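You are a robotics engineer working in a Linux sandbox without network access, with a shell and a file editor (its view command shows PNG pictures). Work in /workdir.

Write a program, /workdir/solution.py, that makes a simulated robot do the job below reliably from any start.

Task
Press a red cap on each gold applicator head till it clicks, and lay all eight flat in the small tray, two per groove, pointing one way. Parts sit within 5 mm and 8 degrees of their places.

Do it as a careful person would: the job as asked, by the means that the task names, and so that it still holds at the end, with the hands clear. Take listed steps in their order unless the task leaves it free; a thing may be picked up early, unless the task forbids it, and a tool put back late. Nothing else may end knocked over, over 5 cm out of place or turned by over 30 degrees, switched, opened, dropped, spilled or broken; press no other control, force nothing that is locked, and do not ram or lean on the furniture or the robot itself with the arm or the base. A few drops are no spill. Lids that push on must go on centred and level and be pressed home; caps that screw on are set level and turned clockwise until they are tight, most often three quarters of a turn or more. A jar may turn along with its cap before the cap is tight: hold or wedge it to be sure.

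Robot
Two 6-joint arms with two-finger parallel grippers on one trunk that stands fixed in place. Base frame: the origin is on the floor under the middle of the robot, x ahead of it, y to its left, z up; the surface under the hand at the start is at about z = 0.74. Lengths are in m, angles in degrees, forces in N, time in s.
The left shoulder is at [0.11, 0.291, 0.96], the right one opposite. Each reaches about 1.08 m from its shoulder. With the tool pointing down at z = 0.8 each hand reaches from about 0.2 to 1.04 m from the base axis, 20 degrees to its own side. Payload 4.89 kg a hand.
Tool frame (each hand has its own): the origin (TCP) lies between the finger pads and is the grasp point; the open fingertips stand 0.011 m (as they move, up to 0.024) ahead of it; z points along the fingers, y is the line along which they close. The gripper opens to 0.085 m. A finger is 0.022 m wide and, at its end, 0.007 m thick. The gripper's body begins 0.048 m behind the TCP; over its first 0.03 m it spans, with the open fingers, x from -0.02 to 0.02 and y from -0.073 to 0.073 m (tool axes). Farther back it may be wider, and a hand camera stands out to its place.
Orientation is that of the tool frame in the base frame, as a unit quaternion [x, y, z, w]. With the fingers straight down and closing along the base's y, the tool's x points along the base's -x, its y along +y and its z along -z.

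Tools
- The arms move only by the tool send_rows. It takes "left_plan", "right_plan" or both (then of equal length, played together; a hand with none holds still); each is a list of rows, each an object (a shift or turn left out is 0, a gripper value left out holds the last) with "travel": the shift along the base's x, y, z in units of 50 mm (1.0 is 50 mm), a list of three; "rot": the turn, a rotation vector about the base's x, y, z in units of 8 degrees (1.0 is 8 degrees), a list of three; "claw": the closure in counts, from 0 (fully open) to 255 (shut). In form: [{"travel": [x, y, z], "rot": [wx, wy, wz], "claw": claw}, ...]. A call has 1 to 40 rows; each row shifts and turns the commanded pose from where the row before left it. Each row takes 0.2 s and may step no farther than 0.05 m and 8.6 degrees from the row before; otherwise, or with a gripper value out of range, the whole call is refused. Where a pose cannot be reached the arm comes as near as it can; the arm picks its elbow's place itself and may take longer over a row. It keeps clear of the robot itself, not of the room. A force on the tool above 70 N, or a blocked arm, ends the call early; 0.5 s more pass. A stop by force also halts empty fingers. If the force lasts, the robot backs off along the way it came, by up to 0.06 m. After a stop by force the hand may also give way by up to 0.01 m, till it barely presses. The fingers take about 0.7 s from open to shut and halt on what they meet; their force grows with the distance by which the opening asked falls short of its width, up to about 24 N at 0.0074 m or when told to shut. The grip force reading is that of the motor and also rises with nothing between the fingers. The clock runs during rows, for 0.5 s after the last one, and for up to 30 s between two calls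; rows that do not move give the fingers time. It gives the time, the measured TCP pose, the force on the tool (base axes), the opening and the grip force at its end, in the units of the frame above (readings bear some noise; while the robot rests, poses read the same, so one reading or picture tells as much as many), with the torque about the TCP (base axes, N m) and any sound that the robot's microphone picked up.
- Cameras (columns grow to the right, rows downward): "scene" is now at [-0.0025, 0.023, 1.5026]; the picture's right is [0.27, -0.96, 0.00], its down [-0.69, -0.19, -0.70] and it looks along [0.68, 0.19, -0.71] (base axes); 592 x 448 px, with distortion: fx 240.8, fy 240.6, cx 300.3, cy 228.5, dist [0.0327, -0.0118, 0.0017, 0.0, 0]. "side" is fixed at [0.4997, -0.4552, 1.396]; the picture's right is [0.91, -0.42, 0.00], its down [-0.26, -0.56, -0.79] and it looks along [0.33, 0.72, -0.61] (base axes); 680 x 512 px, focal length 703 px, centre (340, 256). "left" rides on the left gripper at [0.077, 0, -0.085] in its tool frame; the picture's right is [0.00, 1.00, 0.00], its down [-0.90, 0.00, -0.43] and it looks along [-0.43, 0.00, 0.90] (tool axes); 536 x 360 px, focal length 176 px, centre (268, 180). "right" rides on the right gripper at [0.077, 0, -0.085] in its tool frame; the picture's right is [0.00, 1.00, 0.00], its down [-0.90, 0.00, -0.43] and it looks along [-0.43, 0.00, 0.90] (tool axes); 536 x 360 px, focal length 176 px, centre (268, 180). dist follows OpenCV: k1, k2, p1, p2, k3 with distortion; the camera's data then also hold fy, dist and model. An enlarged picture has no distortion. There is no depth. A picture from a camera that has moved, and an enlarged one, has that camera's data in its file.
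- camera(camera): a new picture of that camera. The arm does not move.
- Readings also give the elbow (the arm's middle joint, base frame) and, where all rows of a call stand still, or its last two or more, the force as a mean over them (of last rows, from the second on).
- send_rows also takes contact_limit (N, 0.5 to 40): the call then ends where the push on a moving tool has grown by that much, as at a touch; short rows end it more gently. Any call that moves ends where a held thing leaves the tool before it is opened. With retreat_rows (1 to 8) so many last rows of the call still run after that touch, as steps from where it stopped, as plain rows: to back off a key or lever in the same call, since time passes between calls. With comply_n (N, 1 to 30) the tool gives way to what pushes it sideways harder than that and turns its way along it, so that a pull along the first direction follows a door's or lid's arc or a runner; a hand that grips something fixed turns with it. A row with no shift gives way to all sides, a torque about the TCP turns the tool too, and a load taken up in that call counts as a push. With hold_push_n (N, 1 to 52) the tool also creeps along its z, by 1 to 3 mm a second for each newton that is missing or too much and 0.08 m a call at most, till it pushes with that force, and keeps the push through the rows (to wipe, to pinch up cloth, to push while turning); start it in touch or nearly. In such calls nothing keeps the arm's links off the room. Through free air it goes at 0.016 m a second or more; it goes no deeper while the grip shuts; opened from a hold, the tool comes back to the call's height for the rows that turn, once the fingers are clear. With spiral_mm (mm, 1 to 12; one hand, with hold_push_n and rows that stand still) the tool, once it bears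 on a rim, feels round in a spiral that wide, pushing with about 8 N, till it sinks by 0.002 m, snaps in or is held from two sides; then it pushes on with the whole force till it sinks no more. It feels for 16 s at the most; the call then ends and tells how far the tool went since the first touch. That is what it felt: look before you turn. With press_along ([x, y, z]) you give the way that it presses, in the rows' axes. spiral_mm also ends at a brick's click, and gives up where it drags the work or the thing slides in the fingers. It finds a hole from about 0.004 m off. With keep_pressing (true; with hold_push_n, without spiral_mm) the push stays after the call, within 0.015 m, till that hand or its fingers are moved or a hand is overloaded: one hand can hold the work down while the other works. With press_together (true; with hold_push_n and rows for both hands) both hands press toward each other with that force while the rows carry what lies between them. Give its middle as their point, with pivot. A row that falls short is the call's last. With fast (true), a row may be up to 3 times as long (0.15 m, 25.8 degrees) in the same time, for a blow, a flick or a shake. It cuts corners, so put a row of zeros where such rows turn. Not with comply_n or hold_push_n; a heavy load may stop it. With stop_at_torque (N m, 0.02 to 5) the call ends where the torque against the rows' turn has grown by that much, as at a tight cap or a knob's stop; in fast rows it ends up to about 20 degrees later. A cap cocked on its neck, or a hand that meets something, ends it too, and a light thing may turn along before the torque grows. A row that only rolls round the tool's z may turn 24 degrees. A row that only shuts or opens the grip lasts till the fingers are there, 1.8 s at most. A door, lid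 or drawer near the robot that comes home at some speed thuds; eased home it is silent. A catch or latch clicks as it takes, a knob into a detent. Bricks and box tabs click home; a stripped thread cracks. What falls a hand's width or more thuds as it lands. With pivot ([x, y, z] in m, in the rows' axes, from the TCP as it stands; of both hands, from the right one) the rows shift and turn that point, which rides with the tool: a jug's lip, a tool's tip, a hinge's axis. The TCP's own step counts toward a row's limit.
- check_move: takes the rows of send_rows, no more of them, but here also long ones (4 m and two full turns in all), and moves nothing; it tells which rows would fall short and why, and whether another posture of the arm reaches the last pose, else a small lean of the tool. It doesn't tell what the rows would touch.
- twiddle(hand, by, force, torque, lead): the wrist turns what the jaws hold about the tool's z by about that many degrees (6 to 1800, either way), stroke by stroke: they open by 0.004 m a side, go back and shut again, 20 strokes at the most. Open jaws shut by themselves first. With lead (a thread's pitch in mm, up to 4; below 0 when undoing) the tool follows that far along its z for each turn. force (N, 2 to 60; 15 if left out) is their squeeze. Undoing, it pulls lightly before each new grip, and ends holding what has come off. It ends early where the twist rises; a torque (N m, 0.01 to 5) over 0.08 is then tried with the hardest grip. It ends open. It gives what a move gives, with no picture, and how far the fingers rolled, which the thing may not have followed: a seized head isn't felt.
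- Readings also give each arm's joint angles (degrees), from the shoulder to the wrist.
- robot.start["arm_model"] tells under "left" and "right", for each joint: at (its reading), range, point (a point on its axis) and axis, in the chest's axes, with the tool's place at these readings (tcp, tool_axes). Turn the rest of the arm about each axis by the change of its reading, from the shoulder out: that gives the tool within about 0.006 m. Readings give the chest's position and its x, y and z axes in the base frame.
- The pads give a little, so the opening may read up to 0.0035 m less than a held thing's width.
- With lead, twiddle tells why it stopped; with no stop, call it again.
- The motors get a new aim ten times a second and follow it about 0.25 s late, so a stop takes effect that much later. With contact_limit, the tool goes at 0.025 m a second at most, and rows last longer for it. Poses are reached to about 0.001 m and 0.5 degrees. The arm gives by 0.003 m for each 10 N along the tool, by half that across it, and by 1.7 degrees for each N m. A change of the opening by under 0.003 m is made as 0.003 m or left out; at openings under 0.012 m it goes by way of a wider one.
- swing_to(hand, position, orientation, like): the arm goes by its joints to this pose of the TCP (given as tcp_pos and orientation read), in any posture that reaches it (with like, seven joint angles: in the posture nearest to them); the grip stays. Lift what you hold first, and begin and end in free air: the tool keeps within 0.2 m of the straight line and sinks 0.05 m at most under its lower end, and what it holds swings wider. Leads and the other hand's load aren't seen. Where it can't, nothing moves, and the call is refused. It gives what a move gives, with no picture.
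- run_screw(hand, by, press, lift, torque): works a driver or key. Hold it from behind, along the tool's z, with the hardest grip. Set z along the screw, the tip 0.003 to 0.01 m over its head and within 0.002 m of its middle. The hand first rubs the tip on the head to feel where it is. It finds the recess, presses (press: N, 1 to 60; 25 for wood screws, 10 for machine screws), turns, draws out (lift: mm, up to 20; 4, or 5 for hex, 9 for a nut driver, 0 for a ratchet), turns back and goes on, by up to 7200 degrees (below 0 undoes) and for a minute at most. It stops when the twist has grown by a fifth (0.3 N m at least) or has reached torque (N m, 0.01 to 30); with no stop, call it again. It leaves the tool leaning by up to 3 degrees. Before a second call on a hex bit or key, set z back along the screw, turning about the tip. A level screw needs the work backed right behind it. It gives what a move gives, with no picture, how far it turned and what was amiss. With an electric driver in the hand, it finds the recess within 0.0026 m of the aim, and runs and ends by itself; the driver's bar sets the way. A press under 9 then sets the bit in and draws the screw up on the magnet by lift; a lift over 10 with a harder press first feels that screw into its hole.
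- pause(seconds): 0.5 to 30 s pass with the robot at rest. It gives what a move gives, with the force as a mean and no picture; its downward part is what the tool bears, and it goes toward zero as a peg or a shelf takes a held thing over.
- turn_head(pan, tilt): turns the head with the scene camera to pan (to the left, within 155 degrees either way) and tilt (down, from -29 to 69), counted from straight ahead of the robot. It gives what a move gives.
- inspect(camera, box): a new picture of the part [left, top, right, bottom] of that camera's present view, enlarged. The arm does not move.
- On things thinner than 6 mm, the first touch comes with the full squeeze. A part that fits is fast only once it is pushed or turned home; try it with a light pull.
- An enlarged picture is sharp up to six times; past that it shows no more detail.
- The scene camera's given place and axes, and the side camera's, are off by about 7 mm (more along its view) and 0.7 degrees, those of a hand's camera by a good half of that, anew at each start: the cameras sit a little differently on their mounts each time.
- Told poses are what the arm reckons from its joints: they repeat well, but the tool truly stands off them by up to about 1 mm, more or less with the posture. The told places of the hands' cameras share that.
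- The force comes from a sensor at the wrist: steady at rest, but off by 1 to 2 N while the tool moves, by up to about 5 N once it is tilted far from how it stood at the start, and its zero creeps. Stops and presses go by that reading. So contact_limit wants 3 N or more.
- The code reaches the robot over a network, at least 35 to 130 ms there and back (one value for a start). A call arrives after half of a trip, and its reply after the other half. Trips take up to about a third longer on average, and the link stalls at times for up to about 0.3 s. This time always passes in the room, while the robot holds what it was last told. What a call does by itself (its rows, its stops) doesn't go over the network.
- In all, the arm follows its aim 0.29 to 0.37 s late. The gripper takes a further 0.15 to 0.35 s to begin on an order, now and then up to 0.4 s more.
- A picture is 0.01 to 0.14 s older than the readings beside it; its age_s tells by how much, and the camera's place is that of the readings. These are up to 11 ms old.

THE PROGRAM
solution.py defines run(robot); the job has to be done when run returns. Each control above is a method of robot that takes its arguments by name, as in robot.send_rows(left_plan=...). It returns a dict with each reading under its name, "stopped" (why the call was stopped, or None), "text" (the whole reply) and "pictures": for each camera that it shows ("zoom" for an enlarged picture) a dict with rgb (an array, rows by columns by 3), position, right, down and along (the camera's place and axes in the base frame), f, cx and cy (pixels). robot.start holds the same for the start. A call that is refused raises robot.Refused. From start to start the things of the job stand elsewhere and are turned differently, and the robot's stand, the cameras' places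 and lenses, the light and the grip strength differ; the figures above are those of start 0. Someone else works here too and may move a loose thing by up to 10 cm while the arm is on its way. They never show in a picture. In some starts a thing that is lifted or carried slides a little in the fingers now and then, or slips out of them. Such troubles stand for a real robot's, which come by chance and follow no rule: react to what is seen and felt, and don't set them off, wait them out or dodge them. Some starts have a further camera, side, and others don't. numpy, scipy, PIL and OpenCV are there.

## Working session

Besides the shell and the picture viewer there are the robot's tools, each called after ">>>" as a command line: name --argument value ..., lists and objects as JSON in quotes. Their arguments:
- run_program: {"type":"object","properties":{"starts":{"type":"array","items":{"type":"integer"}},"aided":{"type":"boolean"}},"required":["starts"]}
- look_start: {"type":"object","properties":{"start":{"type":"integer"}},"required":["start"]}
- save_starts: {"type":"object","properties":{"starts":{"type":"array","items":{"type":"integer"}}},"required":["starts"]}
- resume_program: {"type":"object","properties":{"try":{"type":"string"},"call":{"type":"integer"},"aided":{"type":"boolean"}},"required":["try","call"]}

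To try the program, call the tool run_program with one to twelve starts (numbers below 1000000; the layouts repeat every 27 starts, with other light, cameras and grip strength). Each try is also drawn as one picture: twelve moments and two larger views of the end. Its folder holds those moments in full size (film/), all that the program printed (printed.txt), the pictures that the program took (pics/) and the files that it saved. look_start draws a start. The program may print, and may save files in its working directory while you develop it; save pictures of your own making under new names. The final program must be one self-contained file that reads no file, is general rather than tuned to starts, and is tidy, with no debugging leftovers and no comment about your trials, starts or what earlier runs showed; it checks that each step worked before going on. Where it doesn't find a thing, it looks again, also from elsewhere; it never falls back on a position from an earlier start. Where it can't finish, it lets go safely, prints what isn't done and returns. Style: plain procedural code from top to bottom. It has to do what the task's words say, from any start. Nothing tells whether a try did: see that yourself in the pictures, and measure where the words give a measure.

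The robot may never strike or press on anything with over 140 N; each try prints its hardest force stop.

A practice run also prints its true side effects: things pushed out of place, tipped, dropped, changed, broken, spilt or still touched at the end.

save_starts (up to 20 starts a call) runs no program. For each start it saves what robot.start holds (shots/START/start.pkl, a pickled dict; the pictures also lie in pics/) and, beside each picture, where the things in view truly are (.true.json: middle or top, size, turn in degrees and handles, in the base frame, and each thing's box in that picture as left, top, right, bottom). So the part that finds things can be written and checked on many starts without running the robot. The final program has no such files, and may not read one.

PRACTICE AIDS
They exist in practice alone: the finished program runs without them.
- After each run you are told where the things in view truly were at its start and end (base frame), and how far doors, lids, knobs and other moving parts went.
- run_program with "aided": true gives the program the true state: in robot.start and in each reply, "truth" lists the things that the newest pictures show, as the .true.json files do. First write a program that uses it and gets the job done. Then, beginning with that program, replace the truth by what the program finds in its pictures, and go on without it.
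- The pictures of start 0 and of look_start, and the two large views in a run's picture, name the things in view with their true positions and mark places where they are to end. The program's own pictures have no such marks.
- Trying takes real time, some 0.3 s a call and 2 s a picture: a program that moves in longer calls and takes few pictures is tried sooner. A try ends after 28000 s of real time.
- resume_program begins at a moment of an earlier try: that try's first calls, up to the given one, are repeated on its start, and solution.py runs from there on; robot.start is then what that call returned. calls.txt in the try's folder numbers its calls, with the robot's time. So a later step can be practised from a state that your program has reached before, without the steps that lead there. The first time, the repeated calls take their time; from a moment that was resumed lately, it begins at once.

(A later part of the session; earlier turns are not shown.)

View /workdir/runs/010_start7/film.png

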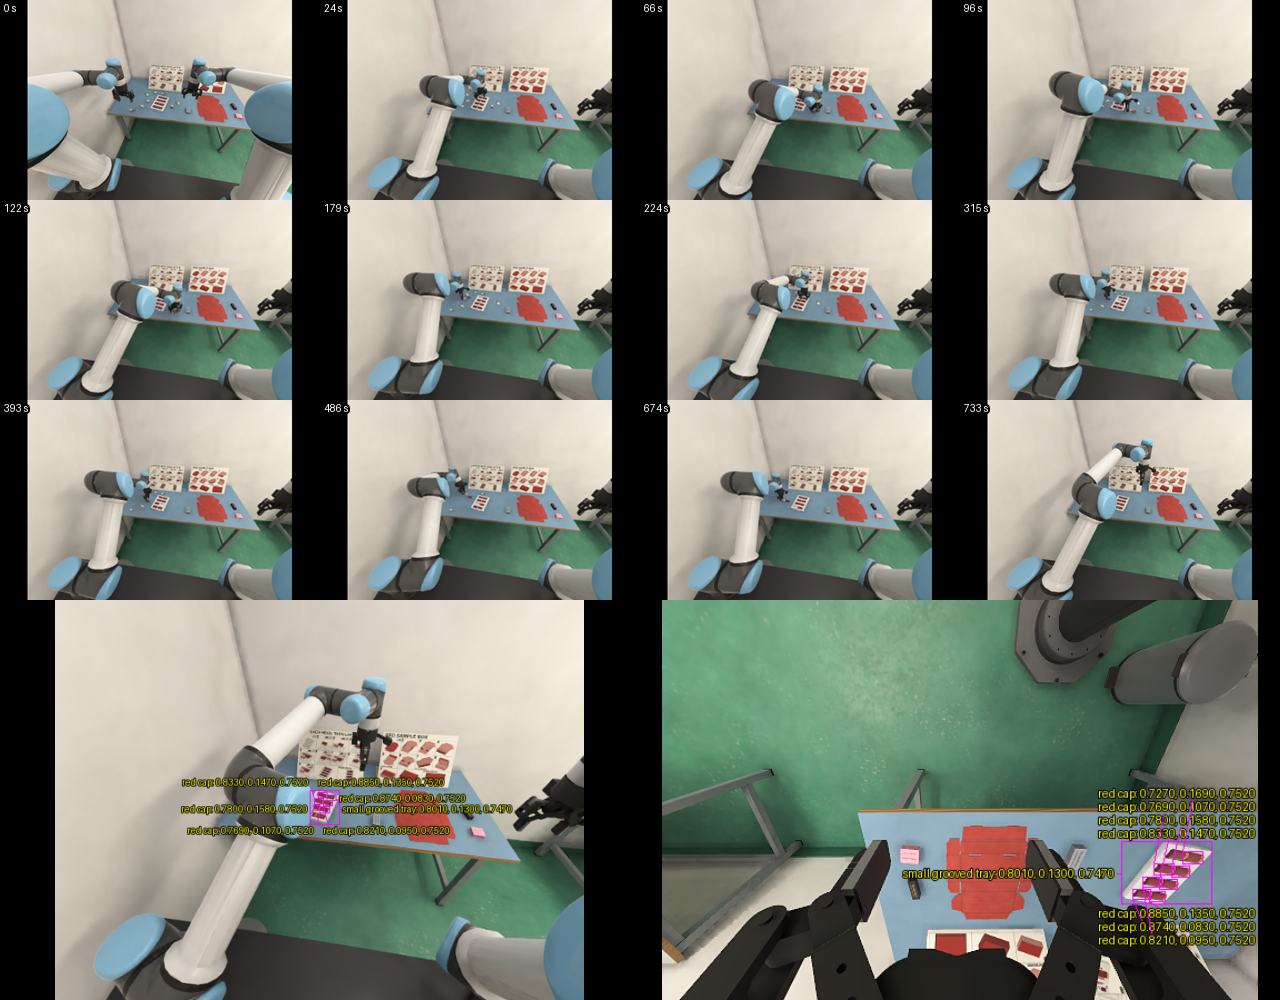

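```bash
cd /workdir; cat > dev/stat.py <<'E'
import sys,re,glob,numpy as np
np.set_printoptions(precision=1,suppress=True,linewidth=220)
for pat in sys.argv[1:]:
  for d in sorted(glob.glob('/workdir/runs/'+pat)):
    L=open(d+'/log.txt').read().split('\n')
    steps={k:sum((' '+k+' ') in l for l in L) for k in('SURVEY','MOVE_ASIDE','CHECK_CAP','INSERT','SQUEEZE','LAY')}
    print('==',d.split('/')[-1],list(steps.values()),[l.split('!!')[1] for l in L if '!!' in l],L[-2][-22:])
    f=lambda s:[float(x) for x in s.split()]
    H=np.array([f(re.search(r'slide \[(.*?)\]',l)[1])+[f(re.search(r'turn \[(.*?)\]',l)[1])[1]] for l in L if ' hold ' in l])
    print('   slide x',H[:,0],'max y %.1f z %.1f pitch %.1f'%tuple(np.abs(H[:,1:]).max(0)))
    outs=[float(re.search(r'out (\S+)',L[i+1])[1]) for i,l in enumerate(L) if 'SQUEEZE' in l and 'examine' in L[i+1]]
    print('   outs',outs,'gaps',[float(re.search(r'got (\S+)',l)[1]) for l in L if 'asked 0.0 ' in l],'snaps',sum('snap' in l for l in L))
    E=[(float(re.search(r'err (\S+)',l)[1]),l.split()[1]) for l in L if ('examine' in l or '  tray tray' in l or '        ' in l[10:22]) and 'err' in l]
    print('   worst fits',sorted(E)[-4:],'min room',sorted(int(re.search(r'room (\S+)',l)[1]) for l in L if ' room ' in l)[:3],'heard',set(re.findall(r"heard: ([^']*)",' '.join(L))))
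E
python3 dev/stat.py '010_*'
```

```text
== 010_start11 [2, 9, 8, 8, 8, 8] [] 5 p106 real 602 cpu 26
   slide x [ 0.3 -0.6 -0.   0.   0.5 -0.3  1.2 -0.3  0.5 -0.7  0.8  0.1  0.4  0.5  0.4 -0.1] max y 1.0 z 0.0 pitch 0.0
   outs [7.2, 6.4, 6.9, 10.8, 7.8, 7.0, 2.9, 6.7] gaps [50.4, 50.4, 50.4, 50.0, 50.4, 50.0, 50.4, 50.4] snaps 8
   worst fits [(0.35, 'p088'), (0.36, 'p106'), (0.4, 'p082'), (0.48, 'p106')] min room [9, 13, 23] heard {'snap'}
== 010_start19 [2, 8, 8, 8, 8, 8] [] 8 p104 real 621 cpu 25
   slide x [-0.5  0.5 -0.3  0.2 -0.3  0.5  0.8 -0.5  0.3 -1.5 -1.5 -0.1  0.3 -0.7  0.2  0.1] max y 1.3 z 0.0 pitch 0.0
   outs [7.6, 14.4, 7.3, 7.4, 6.8, 8.2, 7.3, 6.6] gaps [50.3, 50.3, 50.3, 50.3, 50.3, 50.3, 50.3, 50.3] snaps 8
   worst fits [(0.36, 'p067'), (0.37, 'p081'), (0.49, 'p029'), (0.54, 'p080')] min room [9, 10, 21] heard {'snap'}
== 010_start2 [2, 8, 8, 8, 8, 8] [] 7 p104 real 630 cpu 30
   slide x [ 0.5  0.7 -1.2  0.6 -0.7  0.7  0.   0.1 -1.2  1.4  0.7 -0.6  0.1  0.7  0.5 -0.9] max y 0.9 z 0.0 pitch 0.0
   outs [8.0, 7.7, 7.0, 7.0, 7.3, 2.7, 7.2, 6.5] gaps [50.5, 50.5, 50.5, 50.2, 50.5, 50.5, 50.5, 50.5] snaps 8
   worst fits [(0.39, 'p081'), (0.41, 'p104'), (0.42, 'p041'), (0.46, 'p020')] min room [16, 16, 24] heard {'snap'}
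== 010_start22 [2, 8, 8, 8, 8, 8] [] 9 p105 real 646 cpu 24
   slide x [ 1.4 -1.2 -0.9  0.1  1.5 -1.2  0.5 -0.1 -0.1  0.2 -0.2  0.9 -2.1  0.5  0.2 -0.4] max y 1.1 z 0.0 pitch 0.0
   outs [6.9, 7.1, 7.5, 6.6, 6.7, 6.2, 6.8, 6.3] gaps [50.4, 50.4, 50.4, 50.4, 50.0, 50.4, 50.4, 50.4] snaps 8
   worst fits [(0.31, 'p061'), (0.37, 'p028'), (0.37, 'p062'), (0.6, 'p082')] min room [2, 12, 23] heard {'snap'}
== 010_start26 [2, 9, 8, 8, 8, 8] [] 0 p106 real 668 cpu 32
   slide x [ 0.7 -0.6  0.1 -0.6  0.2 -0.1 -0.1 -0.7  0.5  0.2 -0.6  0.1 -0.1 -0.7 -0.9  0.5] max y 0.7 z 0.0 pitch 0.0
   outs [7.3, 2.6, 7.0, 3.1, 7.2, 7.5, 6.7, 3.2] gaps [50.4, 50.4, 50.4, 50.4, 50.4, 50.4, 50.4, 50.4] snaps 8
   worst fits [(0.36, 'p092'), (0.42, 'p063'), (0.5, 'p042'), (0.51, 'p084')] min room [1, 7, 14] heard {'snap'}
== 010_start7 [2, 9, 8, 8, 8, 8] [] 8 p104 real 614 cpu 29
   slide x [ 1.3  0.3  0.6  0.5  0.4  0.1 -0.4 -0.   0.6  0.2  0.3  0.4  1.8  0.1  1.9 -0. ] max y 0.8 z 0.0 pitch 0.0
   outs [2.8, 7.9, 6.7, 7.1, 6.4, 3.2, 6.8, 2.3] gaps [50.4, 50.4, 50.4, 50.4, 50.4, 50.0, 50.4, 50.4] snaps 8
   worst fits [(0.37, 'p020'), (0.37, 'p040'), (0.41, 'p104'), (0.43, 'p080')] min room [14, 15, 24] heard {'snap'}
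```

>>> run_program --starts '[28,30,31,33,36,37,39,40,42,43,44,45]'

```text
start 28: the program ran to its end; ended at 727 s after 345 calls; force stops 0; side effects: none; picture: runs/011_start28/film.png
truly, at the start (base frame, m): small grooved tray middle [0.796, 0.13, 0.747], turned -90.0 degrees; gold applicator head middle [0.86, 0.276, 0.747], turned -42.0 degrees; gold applicator head middle [0.793, -0.028, 0.747], turned 170.0 degrees; gold applicator head middle [0.66, 0.001, 0.747], turned 161.0 degrees; gold applicator head middle [0.912, -0.115, 0.747], turned -130.0 degrees; gold applicator head middle [0.77, 0.399, 0.747], turned 35.0 degrees; gold applicator head middle [0.708, 0.278, 0.747], turned 93.0 degrees; gold applicator head middle [0.849, 0.373, 0.747], turned -17.0 degrees; gold applicator head middle [0.76, 0.255, 0.747], turned -92.0 degrees; red cap middle [0.877, 0.157, 0.752], turned 0.0 degrees; red cap middle [0.877, 0.103, 0.752], turned 0.0 degrees; red cap middle [0.823, 0.158, 0.752], turned 0.0 degrees; red cap middle [0.823, 0.1, 0.752], turned 0.0 degrees; red cap middle [0.769, 0.159, 0.752], turned 0.0 degrees; red cap middle [0.769, 0.102, 0.752], turned 0.0 degrees; red cap middle [0.715, 0.157, 0.752], turned 0.0 degrees
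truly, at the end (base frame, m): small grooved tray middle [0.796, 0.132, 0.747], turned -91.0 degrees; gold applicator head middle [0.769, 0.162, 0.752], turned -1.0 degrees; gold applicator head middle [0.877, 0.108, 0.752], turned -1.0 degrees; gold applicator head middle [0.823, 0.108, 0.752], turned -1.0 degrees; gold applicator head middle [0.769, 0.109, 0.752], turned -1.0 degrees; gold applicator head middle [0.714, 0.11, 0.753], turned -1.0 degrees; gold applicator head middle [0.877, 0.162, 0.752], turned -1.0 degrees; gold applicator head middle [0.715, 0.162, 0.752], turned -1.0 degrees; gold applicator head middle [0.823, 0.161, 0.752], turned -1.0 degrees; red cap middle [0.877, 0.155, 0.752], turned -1.0 degrees; red cap middle [0.877, 0.101, 0.752], turned -1.0 degrees; red cap middle [0.823, 0.154, 0.752], turned -1.0 degrees; red cap middle [0.823, 0.101, 0.752], turned -1.0 degrees; red cap middle [0.769, 0.154, 0.752], turned -1.0 degrees; red cap middle [0.769, 0.102, 0.752], turned -1.0 degrees; red cap middle [0.715, 0.155, 0.752], turned -1.0 degrees
All eight heads are capped and lie in the tray.

start 30: the program ran to its end; ended at 725 s after 346 calls; force stops 0; side effects: none; picture: runs/011_start30/film.png
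truly, at the start (base frame, m): small grooved tray middle [0.716, 0.162, 0.747], turned -88.0 degrees; gold applicator head middle [0.626, 0.356, 0.747], turned 134.0 degrees; gold applicator head middle [0.571, -0.009, 0.747], turned 8.0 degrees; gold applicator head middle [0.594, 0.283, 0.747], turned 48.0 degrees; gold applicator head middle [0.754, 0.041, 0.747], turned 104.0 degrees; gold applicator head middle [0.727, 0.384, 0.747], turned -104.0 degrees; gold applicator head middle [0.736, -0.094, 0.747], turned 137.0 degrees; gold applicator head middle [0.81, 0.303, 0.747], turned -38.0 degrees; gold applicator head middle [0.842, -0.066, 0.747], turned 15.0 degrees; red cap middle [0.796, 0.193, 0.752], turned 2.0 degrees; red cap middle [0.798, 0.138, 0.752], turned 2.0 degrees; red cap middle [0.742, 0.191, 0.752], turned 2.0 degrees; red cap middle [0.745, 0.133, 0.752], turned 2.0 degrees; red cap middle [0.688, 0.19, 0.752], turned 2.0 degrees; red cap middle [0.69, 0.134, 0.752], turned 2.0 degrees; red cap middle [0.634, 0.186, 0.752], turned 2.0 degrees
truly, at the end (base frame, m): small grooved tray middle [0.716, 0.161, 0.747], turned -88.0 degrees; gold applicator head middle [0.688, 0.19, 0.752], turned 2.0 degrees; gold applicator head middle [0.69, 0.137, 0.752], turned 2.0 degrees; gold applicator head middle [0.636, 0.134, 0.752], turned 2.0 degrees; gold applicator head middle [0.798, 0.14, 0.752], turned 2.0 degrees; gold applicator head middle [0.742, 0.192, 0.752], turned 2.0 degrees; gold applicator head middle [0.744, 0.138, 0.752], turned 2.0 degrees; gold applicator head middle [0.796, 0.194, 0.752], turned 2.0 degrees; gold applicator head middle [0.634, 0.187, 0.752], turned 2.0 degrees; red cap middle [0.796, 0.187, 0.752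], turned 2.0 degrees; red cap middle [0.798, 0.133, 0.752], turned 2.0 degrees; red cap middle [0.742, 0.185, 0.752], turned 2.0 degrees; red cap middle [0.744, 0.131, 0.752], turned 2.0 degrees; red cap middle [0.689, 0.183, 0.752], turned 2.0 degrees; red cap middle [0.69, 0.13, 0.752], turned 2.0 degrees; red cap middle [0.635, 0.18, 0.752], turned 2.0 degrees
All eight heads are capped and lie in the tray.

start 31: the program ran to its end; ended at 738 s after 352 calls; force stops 0; side effects: none; picture: runs/011_start31/film.png
truly, at the start (base frame, m): small grooved tray middle [0.711, 0.152, 0.747], turned -92.0 degrees; gold applicator head middle [0.685, 0.392, 0.747], turned 99.0 degrees; gold applicator head middle [0.55, 0.059, 0.747], turned -14.0 degrees; gold applicator head middle [0.742, 0.285, 0.747], turned 79.0 degrees; gold applicator head middle [0.639, -0.029, 0.747], turned 132.0 degrees; gold applicator head middle [0.755, 0.394, 0.747], turned 127.0 degrees; gold applicator head middle [0.872, -0.008, 0.747], turned 90.0 degrees; gold applicator head middle [0.548, 0.209, 0.747], turned 76.0 degrees; gold applicator head middle [0.875, 0.215, 0.747], turned 165.0 degrees; red cap middle [0.793, 0.177, 0.752], turned -2.0 degrees; red cap middle [0.791, 0.123, 0.752], turned -2.0 degrees; red cap middle [0.739, 0.179, 0.752], turned -2.0 degrees; red cap middle [0.737, 0.122, 0.752], turned -2.0 degrees; red cap middle [0.685, 0.182, 0.752], turned -2.0 degrees; red cap middle [0.683, 0.126, 0.752], turned -2.0 degrees; red cap middle [0.631, 0.182, 0.752], turned -2.0 degrees
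truly, at the end (base frame, m): small grooved tray middle [0.711, 0.155, 0.747], turned -92.0 degrees; gold applicator head middle [0.685, 0.184, 0.752], turned -2.0 degrees; gold applicator head middle [0.683, 0.131, 0.752], turned -2.0 degrees; gold applicator head middle [0.793, 0.183, 0.752], turned -2.0 degrees; gold applicator head middle [0.737, 0.131, 0.752], turned -2.0 degrees; gold applicator head middle [0.739, 0.184, 0.752], turned -2.0 degrees; gold applicator head middle [0.791, 0.13, 0.752], turned -2.0 degrees; gold applicator head middle [0.629, 0.135, 0.753], turned -2.0 degrees; gold applicator head middle [0.631, 0.187, 0.752], turned -2.0 degrees; red cap middle [0.793, 0.176, 0.752], turned -2.0 degrees; red cap middle [0.791, 0.123, 0.752], turned -2.0 degrees; red cap middle [0.739, 0.177, 0.752], turned -2.0 degrees; red cap middle [0.737, 0.124, 0.752], turned -2.0 degrees; red cap middle [0.685, 0.177, 0.752], turned -2.0 degrees; red cap middle [0.683, 0.124, 0.752], turned -2.0 degrees; red cap middle [0.631, 0.18, 0.752], turned -2.0 degrees
All eight heads are capped and lie in the tray.

start 33: the program ran to its end; ended at 696 s after 344 calls; force stops 0; side effects: none; picture: runs/011_start33/film.png
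truly, at the start (base frame, m): small grooved tray middle [0.846, 0.23, 0.747], turned -90.0 degrees; gold applicator head middle [0.825, 0.426, 0.747], turned -33.0 degrees; gold applicator head middle [0.907, 0.394, 0.747], turned -36.0 degrees; gold applicator head middle [0.781, 0.492, 0.747], turned 66.0 degrees; gold applicator head middle [0.7, 0.083, 0.747], turned 83.0 degrees; gold applicator head middle [0.688, 0.343, 0.747], turned 135.0 degrees; gold applicator head middle [0.787, 0.084, 0.747], turned 143.0 degrees; gold applicator head middle [0.945, 0.049, 0.747], turned -84.0 degrees; gold applicator head middle [0.803, 0.019, 0.747], turned -80.0 degrees; red cap middle [0.927, 0.257, 0.752], turned 0.0 degrees; red cap middle [0.927, 0.203, 0.752], turned 0.0 degrees; red cap middle [0.873, 0.258, 0.752], turned 0.0 degrees; red cap middle [0.873, 0.2, 0.752], turned 0.0 degrees; red cap middle [0.819, 0.259, 0.752], turned 0.0 degrees; red cap middle [0.819, 0.202, 0.752], turned 0.0 degrees; red cap middle [0.765, 0.257, 0.752], turned 0.0 degrees
truly, at the end (base frame, m): small grooved tray middle [0.846, 0.227, 0.747], turned -90.0 degrees; gold applicator head middle [0.927, 0.203, 0.752], turned 0.0 degrees; gold applicator head middle [0.927, 0.256, 0.752], turned 0.0 degrees; gold applicator head middle [0.873, 0.203, 0.752], turned 0.0 degrees; gold applicator head middle [0.765, 0.203, 0.752], turned 0.0 degrees; gold applicator head middle [0.873, 0.257, 0.752], turned 0.0 degrees; gold applicator head middle [0.819, 0.204, 0.752], turned 0.0 degrees; gold applicator head middle [0.765, 0.257, 0.752], turned 0.0 degrees; gold applicator head middle [0.819, 0.257, 0.752], turned 0.0 degrees; red cap middle [0.927, 0.249, 0.752],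 turned 0.0 degrees; red cap middle [0.927, 0.196, 0.752], turned 0.0 degrees; red cap middle [0.873, 0.249, 0.752], turned 0.0 degrees; red cap middle [0.873, 0.196, 0.752], turned 0.0 degrees; red cap middle [0.819, 0.249, 0.752], turned 0.0 degrees; red cap middle [0.819, 0.197, 0.752], turned 0.0 degrees; red cap middle [0.765, 0.25, 0.752], turned 0.0 degrees
All eight heads are capped and lie in the tray.

start 36: the program ran to its end; ended at 700 s after 344 calls; force stops 0; side effects: none; picture: runs/011_start36/film.png
truly, at the start (base frame, m): small grooved tray middle [0.858, 0.218, 0.747], turned -105.0 degrees; gold applicator head middle [0.886, 0.412, 0.747], turned 161.0 degrees; gold applicator head middle [0.774, 0.065, 0.747], turned 4.0 degrees; gold applicator head middle [0.994, 0.433, 0.747], turned 142.0 degrees; gold applicator head middle [0.852, 0.349, 0.747], turned -89.0 degrees; gold applicator head middle [0.928, 0.517, 0.747], turned 67.0 degrees; gold applicator head middle [0.803, -0.005, 0.747], turned -139.0 degrees; gold applicator head middle [0.728, 0.401, 0.747], turned -5.0 degrees; gold applicator head middle [0.889, 0.015, 0.747], turned 32.0 degrees; red cap middle [0.943, 0.223, 0.752], turned -15.0 degrees; red cap middle [0.929, 0.171, 0.752], turned -15.0 degrees; red cap middle [0.891, 0.238, 0.752], turned -15.0 degrees; red cap middle [0.876, 0.182, 0.752], turned -15.0 degrees; red cap middle [0.839, 0.253, 0.752], turned -15.0 degrees; red cap middle [0.825, 0.199, 0.752], turned -15.0 degrees; red cap middle [0.787, 0.265, 0.752], turned -15.0 degrees
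truly, at the end (base frame, m): small grooved tray middle [0.858, 0.221, 0.747], turned -105.0 degrees; gold applicator head middle [0.878, 0.191, 0.752], turned -15.0 degrees; gold applicator head middle [0.84, 0.257, 0.752], turned -15.0 degrees; gold applicator head middle [0.826, 0.204, 0.752], turned -15.0 degrees; gold applicator head middle [0.944, 0.229, 0.752], turned -15.0 degrees; gold applicator head middle [0.892, 0.243, 0.752], turned -15.0 degrees; gold applicator head middle [0.774, 0.218, 0.752], turned -15.0 degrees; gold applicator head middle [0.931, 0.178, 0.752], turned -15.0 degrees; gold applicator head middle [0.788, 0.27, 0.752], turned -15.0 degrees; red cap middle [0.943, 0.222, 0.752], turned -15.0 degrees; red cap middle [0.929, 0.171, 0.752], turned -15.0 degrees; red cap middle [0.89, 0.236, 0.752], turned -15.0 degrees; red cap middle [0.876, 0.184, 0.752], turned -15.0 degrees; red cap middle [0.838, 0.25, 0.752], turned -15.0 degrees; red cap middle [0.824, 0.197, 0.752], turned -15.0 degrees; red cap middle [0.786, 0.263, 0.752], turned -15.0 degrees
All eight heads are capped and lie in the tray.

start 37: the program ran to its end; ended at 726 s after 349 calls; force stops 0; side effects: none; picture: runs/011_start37/film.png
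truly, at the start (base frame, m): small grooved tray middle [0.781, 0.241, 0.747], turned -93.0 degrees; gold applicator head middle [0.828, 0.04, 0.747], turned -139.0 degrees; gold applicator head middle [0.588, 0.288, 0.747], turned 28.0 degrees; gold applicator head middle [0.604, 0.212, 0.747], turned 54.0 degrees; gold applicator head middle [0.683, 0.072, 0.747], turned -71.0 degrees; gold applicator head middle [0.852, 0.387, 0.747], turned 176.0 degrees; gold applicator head middle [0.836, 0.107, 0.747], turned -174.0 degrees; gold applicator head middle [0.614, 0.397, 0.747], turned -4.0 degrees; gold applicator head middle [0.833, -0.029, 0.747], turned -148.0 degrees; red cap middle [0.864, 0.264, 0.752], turned -3.0 degrees; red cap middle [0.861, 0.21, 0.752], turned -3.0 degrees; red cap middle [0.81, 0.267, 0.752], turned -3.0 degrees; red cap middle [0.806, 0.21, 0.752], turned -3.0 degrees; red cap middle [0.756, 0.271, 0.752], turned -3.0 degrees; red cap middle [0.753, 0.215, 0.752], turned -3.0 degrees; red cap middle [0.702, 0.272, 0.752], turned -3.0 degrees
truly, at the end (base frame, m): small grooved tray middle [0.781, 0.243, 0.747], turned -93.0 degrees; gold applicator head middle [0.861, 0.216, 0.752], turned -3.0 degrees; gold applicator head middle [0.756, 0.274, 0.752], turned -3.0 degrees; gold applicator head middle [0.699, 0.225, 0.752], turned -3.0 degrees; gold applicator head middle [0.807, 0.218, 0.752], turned -3.0 degrees; gold applicator head middle [0.864, 0.269, 0.752], turned -3.0 degrees; gold applicator head middle [0.753, 0.222, 0.752], turned -3.0 degrees; gold applicator head middle [0.81, 0.272, 0.752], turned -3.0 degrees; gold applicator head middle [0.702, 0.276, 0.752], turned -3.0 degrees; red cap middle [0.863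, 0.261, 0.752], turned -3.0 degrees; red cap middle [0.86, 0.209, 0.752], turned -3.0 degrees; red cap middle [0.81, 0.265, 0.752], turned -3.0 degrees; red cap middle [0.806, 0.211, 0.752], turned -3.0 degrees; red cap middle [0.756, 0.267, 0.752], turned -3.0 degrees; red cap middle [0.752, 0.215, 0.752], turned -3.0 degrees; red cap middle [0.702, 0.269, 0.752], turned -3.0 degrees
All eight heads are capped and lie in the tray.

start 39: the program ran to its end; ended at 730 s after 352 calls; force stops 0; side effects: none; picture: runs/011_start39/film.png
truly, at the start (base frame, m): small grooved tray middle [0.725, 0.172, 0.747], turned -92.0 degrees; gold applicator head middle [0.719, 0.481, 0.747], turned -104.0 degrees; gold applicator head middle [0.713, 0.329, 0.747], turned 161.0 degrees; gold applicator head middle [0.676, 0.401, 0.747], turned -2.0 degrees; gold applicator head middle [0.633, 0.326, 0.747], turned -10.0 degrees; gold applicator head middle [0.845, 0.013, 0.747], turned -89.0 degrees; gold applicator head middle [0.689, 0.018, 0.747], turned -144.0 degrees; gold applicator head middle [0.753, 0.033, 0.747], turned -178.0 degrees; gold applicator head middle [0.896, 0.242, 0.747], turned -120.0 degrees; red cap middle [0.807, 0.197, 0.752], turned -2.0 degrees; red cap middle [0.805, 0.143, 0.752], turned -2.0 degrees; red cap middle [0.753, 0.199, 0.752], turned -2.0 degrees; red cap middle [0.751, 0.141, 0.752], turned -2.0 degrees; red cap middle [0.699, 0.201, 0.752], turned -2.0 degrees; red cap middle [0.697, 0.145, 0.752], turned -2.0 degrees; red cap middle [0.645, 0.201, 0.752], turned -2.0 degrees
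truly, at the end (base frame, m): small grooved tray middle [0.724, 0.168, 0.747], turned -92.0 degrees; gold applicator head middle [0.698, 0.199, 0.752], turned -2.0 degrees; gold applicator head middle [0.804, 0.143, 0.752], turned -2.0 degrees; gold applicator head middle [0.752, 0.197, 0.752], turned -2.0 degrees; gold applicator head middle [0.75, 0.144, 0.752], turned -2.0 degrees; gold applicator head middle [0.644, 0.199, 0.752], turned -2.0 degrees; gold applicator head middle [0.696, 0.145, 0.752], turned -2.0 degrees; gold applicator head middle [0.642, 0.147, 0.752], turned -2.0 degrees; gold applicator head middle [0.806, 0.195, 0.752], turned -2.0 degrees; red cap middle [0.806, 0.188, 0.752], turned -2.0 degrees; red cap middle [0.804, 0.136, 0.752], turned -2.0 degrees; red cap middle [0.752, 0.19, 0.752], turned -2.0 degrees; red cap middle [0.75, 0.136, 0.752], turned -2.0 degrees; red cap middle [0.698, 0.192, 0.752], turned -2.0 degrees; red cap middle [0.696, 0.138, 0.752], turned -2.0 degrees; red cap middle [0.644, 0.192, 0.752], turned -2.0 degrees
All eight heads are capped and lie in the tray.

start 40: the program ran to its end; ended at 700 s after 343 calls; force stops 0; side effects: none; picture: runs/011_start40/film.png
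truly, at the start (base frame, m): small grooved tray middle [0.796, 0.28, 0.747], turned -90.0 degrees; gold applicator head middle [0.632, 0.28, 0.747], turned -141.0 degrees; gold applicator head middle [0.739, 0.486, 0.747], turned 111.0 degrees; gold applicator head middle [0.642, 0.507, 0.747], turned -79.0 degrees; gold applicator head middle [0.742, 0.403, 0.747], turned 168.0 degrees; gold applicator head middle [0.65, 0.437, 0.747], turned 132.0 degrees; gold applicator head middle [0.816, 0.137, 0.747], turned -117.0 degrees; gold applicator head middle [0.934, 0.17, 0.747], turned -139.0 degrees; gold applicator head middle [0.959, 0.243, 0.747], turned 160.0 degrees; red cap middle [0.877, 0.307, 0.752], turned 0.0 degrees; red cap middle [0.877, 0.253, 0.752], turned 0.0 degrees; red cap middle [0.823, 0.308, 0.752], turned 0.0 degrees; red cap middle [0.823, 0.25, 0.752], turned 0.0 degrees; red cap middle [0.769, 0.309, 0.752], turned 0.0 degrees; red cap middle [0.769, 0.252, 0.752], turned 0.0 degrees; red cap middle [0.715, 0.307, 0.752], turned 0.0 degrees
truly, at the end (base frame, m): small grooved tray middle [0.796, 0.277, 0.747], turned -90.0 degrees; gold applicator head middle [0.715, 0.253, 0.752], turned 0.0 degrees; gold applicator head middle [0.877, 0.307, 0.752], turned 0.0 degrees; gold applicator head middle [0.769, 0.307, 0.752], turned 0.0 degrees; gold applicator head middle [0.877, 0.254, 0.752], turned 0.0 degrees; gold applicator head middle [0.823, 0.306, 0.752], turned 0.0 degrees; gold applicator head middle [0.823, 0.253, 0.752], turned 0.0 degrees; gold applicator head middle [0.769, 0.254, 0.752], turned 0.0 degrees; gold applicator head middle [0.715, 0.307, 0.752], turned 0.0 degrees; red cap middle [0.877, 0.3, 0.752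], turned 0.0 degrees; red cap middle [0.877, 0.247, 0.752], turned 0.0 degrees; red cap middle [0.823, 0.299, 0.752], turned 0.0 degrees; red cap middle [0.823, 0.245, 0.752], turned 0.0 degrees; red cap middle [0.769, 0.3, 0.752], turned 0.0 degrees; red cap middle [0.769, 0.247, 0.752], turned 0.0 degrees; red cap middle [0.715, 0.299, 0.752], turned 0.0 degrees
All eight heads are capped and lie in the tray.

start 42: the program ran to its end; ended at 686 s after 339 calls; force stops 0; side effects: none; picture: runs/011_start42/film.png
truly, at the start (base frame, m): small grooved tray middle [0.709, 0.186, 0.747], turned -87.0 degrees; gold applicator head middle [0.619, 0.337, 0.747], turned 104.0 degrees; gold applicator head middle [0.808, 0.024, 0.747], turned 61.0 degrees; gold applicator head middle [0.637, 0.457, 0.747], turned 174.0 degrees; gold applicator head middle [0.544, 0.074, 0.747], turned -162.0 degrees; gold applicator head middle [0.837, 0.362, 0.747], turned -52.0 degrees; gold applicator head middle [0.87, 0.177, 0.747], turned 75.0 degrees; gold applicator head middle [0.548, 0.289, 0.747], turned -75.0 degrees; gold applicator head middle [0.552, 0.162, 0.747], turned -21.0 degrees; red cap middle [0.788, 0.218, 0.752], turned 3.0 degrees; red cap middle [0.792, 0.164, 0.752], turned 3.0 degrees; red cap middle [0.735, 0.215, 0.752], turned 3.0 degrees; red cap middle [0.738, 0.158, 0.752], turned 3.0 degrees; red cap middle [0.681, 0.213, 0.752], turned 3.0 degrees; red cap middle [0.684, 0.157, 0.752], turned 3.0 degrees; red cap middle [0.627, 0.208, 0.752], turned 3.0 degrees
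truly, at the end (base frame, m): small grooved tray middle [0.709, 0.188, 0.747], turned -87.0 degrees; gold applicator head middle [0.788, 0.222, 0.752], turned 3.0 degrees; gold applicator head middle [0.737, 0.167, 0.752], turned 3.0 degrees; gold applicator head middle [0.734, 0.22, 0.752], turned 3.0 degrees; gold applicator head middle [0.683, 0.163, 0.752], turned 3.0 degrees; gold applicator head middle [0.791, 0.169, 0.752], turned 3.0 degrees; gold applicator head middle [0.626, 0.213, 0.752], turned 3.0 degrees; gold applicator head middle [0.68, 0.216, 0.752], turned 3.0 degrees; gold applicator head middle [0.629, 0.16, 0.752], turned 3.0 degrees; red cap middle [0.788, 0.215, 0.752], turned 3.0 degrees; red cap middle [0.791, 0.162, 0.752], turned 3.0 degrees; red cap middle [0.734, 0.213, 0.752], turned 3.0 degrees; red cap middle [0.737, 0.16, 0.752], turned 3.0 degrees; red cap middle [0.681, 0.209, 0.752], turned 3.0 degrees; red cap middle [0.684, 0.156, 0.752], turned 3.0 degrees; red cap middle [0.627, 0.205, 0.752], turned 3.0 degrees
All eight heads are capped and lie in the tray.

start 43: the program ran to its end; ended at 686 s after 347 calls; force stops 0; side effects: none; picture: runs/011_start43/film.png
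truly, at the start (base frame, m): small grooved tray middle [0.696, 0.18, 0.747], turned -90.0 degrees; gold applicator head middle [0.58, 0.053, 0.747], turned 5.0 degrees; gold applicator head middle [0.821, 0.049, 0.747], turned 175.0 degrees; gold applicator head middle [0.749, 0.382, 0.747], turned -82.0 degrees; gold applicator head middle [0.551, -0.037, 0.747], turned -127.0 degrees; gold applicator head middle [0.511, 0.203, 0.747], turned -147.0 degrees; gold applicator head middle [0.857, 0.235, 0.747], turned 75.0 degrees; gold applicator head middle [0.642, 0.328, 0.747], turned 148.0 degrees; gold applicator head middle [0.748, 0.0, 0.747], turned 50.0 degrees; red cap middle [0.777, 0.207, 0.752], turned 0.0 degrees; red cap middle [0.777, 0.153, 0.752], turned 0.0 degrees; red cap middle [0.723, 0.208, 0.752], turned 0.0 degrees; red cap middle [0.723, 0.15, 0.752], turned 0.0 degrees; red cap middle [0.669, 0.209, 0.752], turned 0.0 degrees; red cap middle [0.669, 0.152, 0.752], turned 0.0 degrees; red cap middle [0.615, 0.207, 0.752], turned 0.0 degrees
truly, at the end (base frame, m): small grooved tray middle [0.695, 0.179, 0.747], turned -90.0 degrees; gold applicator head middle [0.668, 0.156, 0.752], turned 0.0 degrees; gold applicator head middle [0.614, 0.21, 0.752], turned 0.0 degrees; gold applicator head middle [0.776, 0.157, 0.752], turned 0.0 degrees; gold applicator head middle [0.614, 0.156, 0.752], turned 0.0 degrees; gold applicator head middle [0.668, 0.207, 0.752], turned 0.0 degrees; gold applicator head middle [0.722, 0.207, 0.752], turned 0.0 degrees; gold applicator head middle [0.776, 0.21, 0.752], turned 0.0 degrees; gold applicator head middle [0.722, 0.155, 0.752], turned 0.0 degrees; red cap middle [0.776, 0.203, 0.752],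 turned 0.0 degrees; red cap middle [0.776, 0.15, 0.752], turned 0.0 degrees; red cap middle [0.722, 0.2, 0.752], turned 0.0 degrees; red cap middle [0.722, 0.148, 0.752], turned 0.0 degrees; red cap middle [0.668, 0.2, 0.752], turned 0.0 degrees; red cap middle [0.668, 0.148, 0.752], turned 0.0 degrees; red cap middle [0.614, 0.203, 0.752], turned 0.0 degrees
All eight heads are capped and lie in the tray.

start 44: the program ran to its end; ended at 780 s after 370 calls; force stops 0; side effects: none; picture: runs/011_start44/film.png
truly, at the start (base frame, m): small grooved tray middle [0.846, 0.18, 0.747], turned -90.0 degrees; gold applicator head middle [0.688, 0.347, 0.747], turned -93.0 degrees; gold applicator head middle [0.815, 0.053, 0.747], turned 10.0 degrees; gold applicator head middle [0.694, 0.071, 0.747], turned -118.0 degrees; gold applicator head middle [0.687, 0.157, 0.747], turned 100.0 degrees; gold applicator head middle [0.79, 0.324, 0.747], turned 134.0 degrees; gold applicator head middle [0.955, 0.017, 0.747], turned 98.0 degrees; gold applicator head middle [1.006, 0.176, 0.747], turned -64.0 degrees; gold applicator head middle [1.014, 0.325, 0.747], turned 111.0 degrees; red cap middle [0.927, 0.207, 0.752], turned 0.0 degrees; red cap middle [0.927, 0.153, 0.752], turned 0.0 degrees; red cap middle [0.873, 0.208, 0.752], turned 0.0 degrees; red cap middle [0.873, 0.15, 0.752], turned 0.0 degrees; red cap middle [0.819, 0.209, 0.752], turned 0.0 degrees; red cap middle [0.819, 0.152, 0.752], turned 0.0 degrees; red cap middle [0.765, 0.207, 0.752], turned 0.0 degrees
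truly, at the end (base frame, m): small grooved tray middle [0.846, 0.178, 0.747], turned -90.0 degrees; gold applicator head middle [0.873, 0.208, 0.752], turned 0.0 degrees; gold applicator head middle [0.873, 0.155, 0.752], turned 0.0 degrees; gold applicator head middle [0.819, 0.154, 0.752], turned 0.0 degrees; gold applicator head middle [0.819, 0.208, 0.752], turned 0.0 degrees; gold applicator head middle [0.927, 0.154, 0.752], turned 0.0 degrees; gold applicator head middle [0.765, 0.155, 0.752], turned 0.0 degrees; gold applicator head middle [0.765, 0.208, 0.752], turned 0.0 degrees; gold applicator head middle [0.927, 0.207, 0.752], turned 0.0 degrees; red cap middle [0.927, 0.2, 0.752], turned 0.0 degrees; red cap middle [0.927, 0.147, 0.752], turned 0.0 degrees; red cap middle [0.873, 0.201, 0.752], turned 0.0 degrees; red cap middle [0.873, 0.148, 0.752], turned 0.0 degrees; red cap middle [0.819, 0.2, 0.752], turned 0.0 degrees; red cap middle [0.819, 0.147, 0.752], turned 0.0 degrees; red cap middle [0.765, 0.2, 0.752], turned 0.0 degrees
All eight heads are capped and lie in the tray.

start 45: the program ran to its end; ended at 742 s after 348 calls; force stops 0; side effects: none; picture: runs/011_start45/film.png
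truly, at the start (base frame, m): small grooved tray middle [0.755, 0.162, 0.747], turned -92.0 degrees; gold applicator head middle [0.909, 0.149, 0.747], turned 164.0 degrees; gold applicator head middle [0.686, 0.028, 0.747], turned 92.0 degrees; gold applicator head middle [0.752, 0.388, 0.747], turned 90.0 degrees; gold applicator head middle [0.62, 0.026, 0.747], turned 63.0 degrees; gold applicator head middle [0.825, 0.289, 0.747], turned 80.0 degrees; gold applicator head middle [0.828, 0.012, 0.747], turned -19.0 degrees; gold applicator head middle [0.754, 0.316, 0.747], turned -126.0 degrees; gold applicator head middle [0.751, 0.031, 0.747], turned -4.0 degrees; red cap middle [0.837, 0.186, 0.752], turned -2.0 degrees; red cap middle [0.835, 0.132, 0.752], turned -2.0 degrees; red cap middle [0.783, 0.189, 0.752], turned -2.0 degrees; red cap middle [0.781, 0.131, 0.752], turned -2.0 degrees; red cap middle [0.729, 0.191, 0.752], turned -2.0 degrees; red cap middle [0.727, 0.135, 0.752], turned -2.0 degrees; red cap middle [0.675, 0.191, 0.752], turned -2.0 degrees
truly, at the end (base frame, m): small grooved tray middle [0.755, 0.161, 0.747], turned -92.0 degrees; gold applicator head middle [0.675, 0.193, 0.752], turned -2.0 degrees; gold applicator head middle [0.727, 0.139, 0.752], turned -2.0 degrees; gold applicator head middle [0.729, 0.191, 0.752], turned -2.0 degrees; gold applicator head middle [0.673, 0.139, 0.752], turned -2.0 degrees; gold applicator head middle [0.837, 0.188, 0.752], turned -2.0 degrees; gold applicator head middle [0.781, 0.136, 0.752], turned -2.0 degrees; gold applicator head middle [0.783, 0.189, 0.752], turned -2.0 degrees; gold applicator head middle [0.835, 0.135, 0.752], turned -2.0 degrees; red cap middle [0.837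, 0.181, 0.752], turned -2.0 degrees; red cap middle [0.835, 0.128, 0.752], turned -2.0 degrees; red cap middle [0.783, 0.182, 0.752], turned -2.0 degrees; red cap middle [0.781, 0.129, 0.752], turned -2.0 degrees; red cap middle [0.729, 0.184, 0.752], turned -2.0 degrees; red cap middle [0.727, 0.132, 0.752], turned -2.0 degrees; red cap middle [0.675, 0.186, 0.752], turned -2.0 degrees
All eight heads are capped and lie in the tray.
```

```bash
cd /workdir; ls; ls dev; cat dev/build.sh; python3 dev/stat.py '011_*' | head -150
```

```text
a.png
b.png
dev
pics
runs
shots
show.py
solution.py
start0
build.sh
cal.pkl
col.py
lg.sh
lib0.py
main.py
mont.py
mont2.py
ortho.py
rep.py
shim.py
stat.py
t1.py
t2.py
t3.py
t4.py
t5.py
t6.py
t7.py
t8.py
t9.py
v1.py
v2.py
v3.py
v4.py
vis0.py
#!/bin/bash
cd /workdir; if [ "$1" = clean ]; then cp dev/main.py solution.py; else cat dev/main.py dev/shim.py $@ > solution.py; fi; python3 -c "import solution" && wc -l solution.py
== 011_start28 [2, 8, 8, 8, 8, 8] [] 5 p103 real 710 cpu 32
   slide x [-0.4  0.7  0.1 -0.7 -0.4 -0.2 -0.7 -0.3 -0.8 -0.1  0.1 -0.2  0.2 -0.6 -0.1  0.2] max y 0.8 z 0.0 pitch 0.0
   outs [7.9, 7.5, 6.8, 7.0, 3.7, 6.9, 8.2, 4.0] gaps [50.2, 50.5, 50.5, 50.5, 50.5, 50.2, 50.5, 50.5] snaps 8
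   worst fits [(0.32, 'p039'), (0.36, 'p040'), (0.37, 'p021'), (0.45, 'p059')] min room [1, 23, 27] heard {'snap'}
== 011_start30 [2, 8, 8, 8, 8, 8] [] 4 p103 real 692 cpu 29
   slide x [-0.9 -0.2  1.8 -0.5  0.9 -0.4  1.4 -0.5 -0.   1.5  0.   0.2 -0.3  0.2  1.  -0.6] max y 1.2 z 0.0 pitch 0.0
   outs [6.5, 2.4, 6.5, 6.7, 7.5, 7.8, 7.3, 6.8] gaps [50.1, 50.4, 50.4, 50.4, 50.4, 50.4, 50.4, 50.4] snaps 8
   worst fits [(0.38, 'p103'), (0.4, 'p080'), (0.41, 'p060'), (0.41, 'p079')] min room [19, 21, 30] heard {'snap'}
== 011_start31 [2, 9, 8, 8, 8, 8] [] 8 p101 real 694 cpu 31
   slide x [ 0.6 -0.3  0.9  0.7  1.5 -0.5  0.   0.5  2.1 -0.2  0.9 -0.6 -0.6  0.1 -0.7 -0.3] max y 1.0 z 0.0 pitch 0.0
   outs [2.7, 6.5, 8.2, 7.4, 5.5, 7.5, 2.3, 7.2] gaps [50.4, 50.4, 50.4, 50.4, 50.4, 49.9, 50.4, 49.9] snaps 8
   worst fits [(0.26, 'p095'), (0.27, 'p078'), (0.29, 'p101'), (0.44, 'p101')] min room [1, 25, 32] heard {'snap'}
== 011_start33 [2, 8, 8, 8, 8, 8] [] 3 p103 real 667 cpu 29
   slide x [-1.   0.   0.6 -0.2  0.8 -0.5  1.6 -0.1  2.1  0.4  0.2  1.   0.7  1.6  0.8  0.3] max y 1.3 z 0.0 pitch 0.0
   outs [6.4, 7.2, 7.2, 7.2, 7.3, 2.5, 2.6, 6.5] gaps [50.5, 50.5, 50.5, 50.5, 49.9, 50.5, 50.5, 49.9] snaps 8
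   worst fits [(0.35, 'p021'), (0.35, 'p047'), (0.37, 'p088'), (0.38, 'p061')] min room [7, 27, 39] heard {'snap'}
== 011_start36 [2, 8, 8, 8, 8, 8] [] 5 p104 real 678 cpu 27
   slide x [ 0.5 -0.1 -0.4  0.4 -0.7  0.9  1.6  0.3  0.9  0.4  1.3  0.4  0.7 -0.3  1.2  0.5] max y 1.3 z 0.0 pitch 0.0
   outs [7.0, 7.9, 6.7, 6.5, 7.3, 7.2, 6.1, 7.1] gaps [50.4, 50.4, 50.4, 50.4, 50.1, 50.4, 50.4, 50.4] snaps 8
   worst fits [(0.42, 'p041'), (0.42, 'p060'), (0.5, 'p104'), (0.58, 'p061')] min room [8, 16, 39] heard {'snap'}
== 011_start37 [2, 8, 8, 8, 8, 8] [] 4 p105 real 680 cpu 30
   slide x [-0.8  0.4 -0.7 -0.4  0.   0.2 -0.3  0.1 -1.   0.  -0.1 -0.2  0.3 -0.3  0.5  0. ] max y 1.2 z 0.0 pitch 0.0
   outs [7.4, 4.8, 7.4, 6.5, 4.6, 7.2, 7.8, 8.2] gaps [50.4, 50.4, 50.4, 50.4, 50.4, 50.4, 50.4, 50.0] snaps 8
   worst fits [(0.41, 'p042'), (0.41, 'p082'), (0.41, 'p105'), (0.45, 'p062')] min room [29, 52, 52] heard {'snap'}
== 011_start39 [2, 9, 8, 8, 8, 8] [] 3 p104 real 676 cpu 30
   slide x [ 1.6 -0.5  1.4  0.4 -0.1  0.5  0.1  0.3  1.9 -0.   0.8  0.   1.2  0.4  0.9  0.4] max y 0.6 z 0.0 pitch 0.0
   outs [2.7, 6.7, 6.7, 6.5, 7.5, 6.6, 7.2, 7.0] gaps [50.3, 50.3, 50.3, 50.3, 50.0, 50.3, 50.0, 50.0] snaps 8
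   worst fits [(0.38, 'p040'), (0.38, 'p104'), (0.41, 'p104'), (0.44, 'p081')] min room [12, 18, 27] heard {'snap'}
== 011_start40 [2, 8, 8, 8, 8, 8] [] 2 p103 real 696 cpu 28
   slide x [ 1.4  0.2  2.1 -0.5  1.2  0.2  1.5 -0.2  0.8  1.2  0.7  0.2  0.7  1.6  2.5 -0.2] max y 0.7 z 0.0 pitch 0.0
   outs [7.1, 6.6, 6.5, 5.1, 7.3, 6.2, 2.1, 6.8] gaps [50.4, 50.0, 50.4, 50.4, 50.4, 50.4, 50.4, 50.4] snaps 8
   worst fits [(0.35, 'p029'), (0.35, 'p039'), (0.36, 'p103'), (0.39, 'p060')] min room [12, 33, 47] heard {'snap'}
== 011_start42 [2, 8, 8, 8, 8, 8] [] 2 p100 real 640 cpu 28
   slide x [ 0.2 -0.  -0.6 -0.4  0.2 -0.6 -1.1  0.7 -0.9  0.2  0.4  0.   0.3  0.9 -0.8  0.1] max y 1.1 z 0.0 pitch 0.0
   outs [4.9, 6.9, 6.4, 7.3, 6.7, 7.2, 2.9, 2.9] gaps [50.3, 50.3, 50.3, 50.3, 50.3, 50.3, 50.3, 50.3] snaps 8
   worst fits [(0.31, 'p025'), (0.33, 'p026'), (0.33, 'p038'), (0.38, 'p039')] min room [19, 28, 33] heard {'snap'}
== 011_start43 [2, 8, 8, 8, 8, 8] [] 2 p102 real 641 cpu 31
   slide x [ 0.5  0.7 -0.4 -0.4 -0.6  0.3 -1.2  0.2 -0.8  0.7  0.3 -0.1 -0.7  1.6  0.1 -0. ] max y 1.5 z 0.0 pitch 0.0
   outs [6.8, 7.2, 7.2, 7.2, 8.5, 7.3, 6.7, 14.6] gaps [50.4, 50.0, 50.4, 50.4, 50.0, 50.0, 50.0, 50.0] snaps 8
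   worst fits [(0.33, 'p079'), (0.34, 'p028'), (0.43, 'p087'), (0.47, 'p096')] min room [21, 23, 43] heard {'snap'}
== 011_start44 [2, 11, 8, 8, 8, 8] [] 1 p107 real 717 cpu 30
   slide x [ 1.2 -0.6  0.1 -0.8  0.3 -0.7  1.4  0.3 -0.   1.7 -0.2 -0.8 -1.6  2.1  1.6 -0.2] max y 1.3 z 0.0 pitch 0.0
   outs [7.1, 5.4, 7.4, 6.7, 1.7, 7.0, 7.5, 4.0] gaps [50.4, 50.4, 50.4, 50.4, 50.4, 50.0, 50.4, 50.4] snaps 8
   worst fits [(0.33, 'p082'), (0.36, 'p043'), (0.36, 'p062'), (0.41, 'p083')] min room [4, 19, 21] heard {'snap'}
== 011_start45 [2, 9, 8, 8, 8, 8] [] 4 p100 real 693 cpu 28
   slide x [-0.4  0.4  0.7 -0.4  0.5  0.   0.5 -0.1 -0.1  0.8  1.4  0.4  0.1  0.2  0.8 -0.3] max y 0.9 z 0.0 pitch 0.0
   outs [7.7, 6.9, 3.5, 2.5, 7.1, 7.8, 7.0, 7.8] gaps [50.4, 50.4, 50.4, 50.4, 50.4, 50.4, 50.4, 50.4] snaps 8
   worst fits [(0.34, 'p100'), (0.34, 'p100'), (0.35, 'p037'), (0.46, 'p027')] min room [13, 23, 24] heard {'snap'}
```

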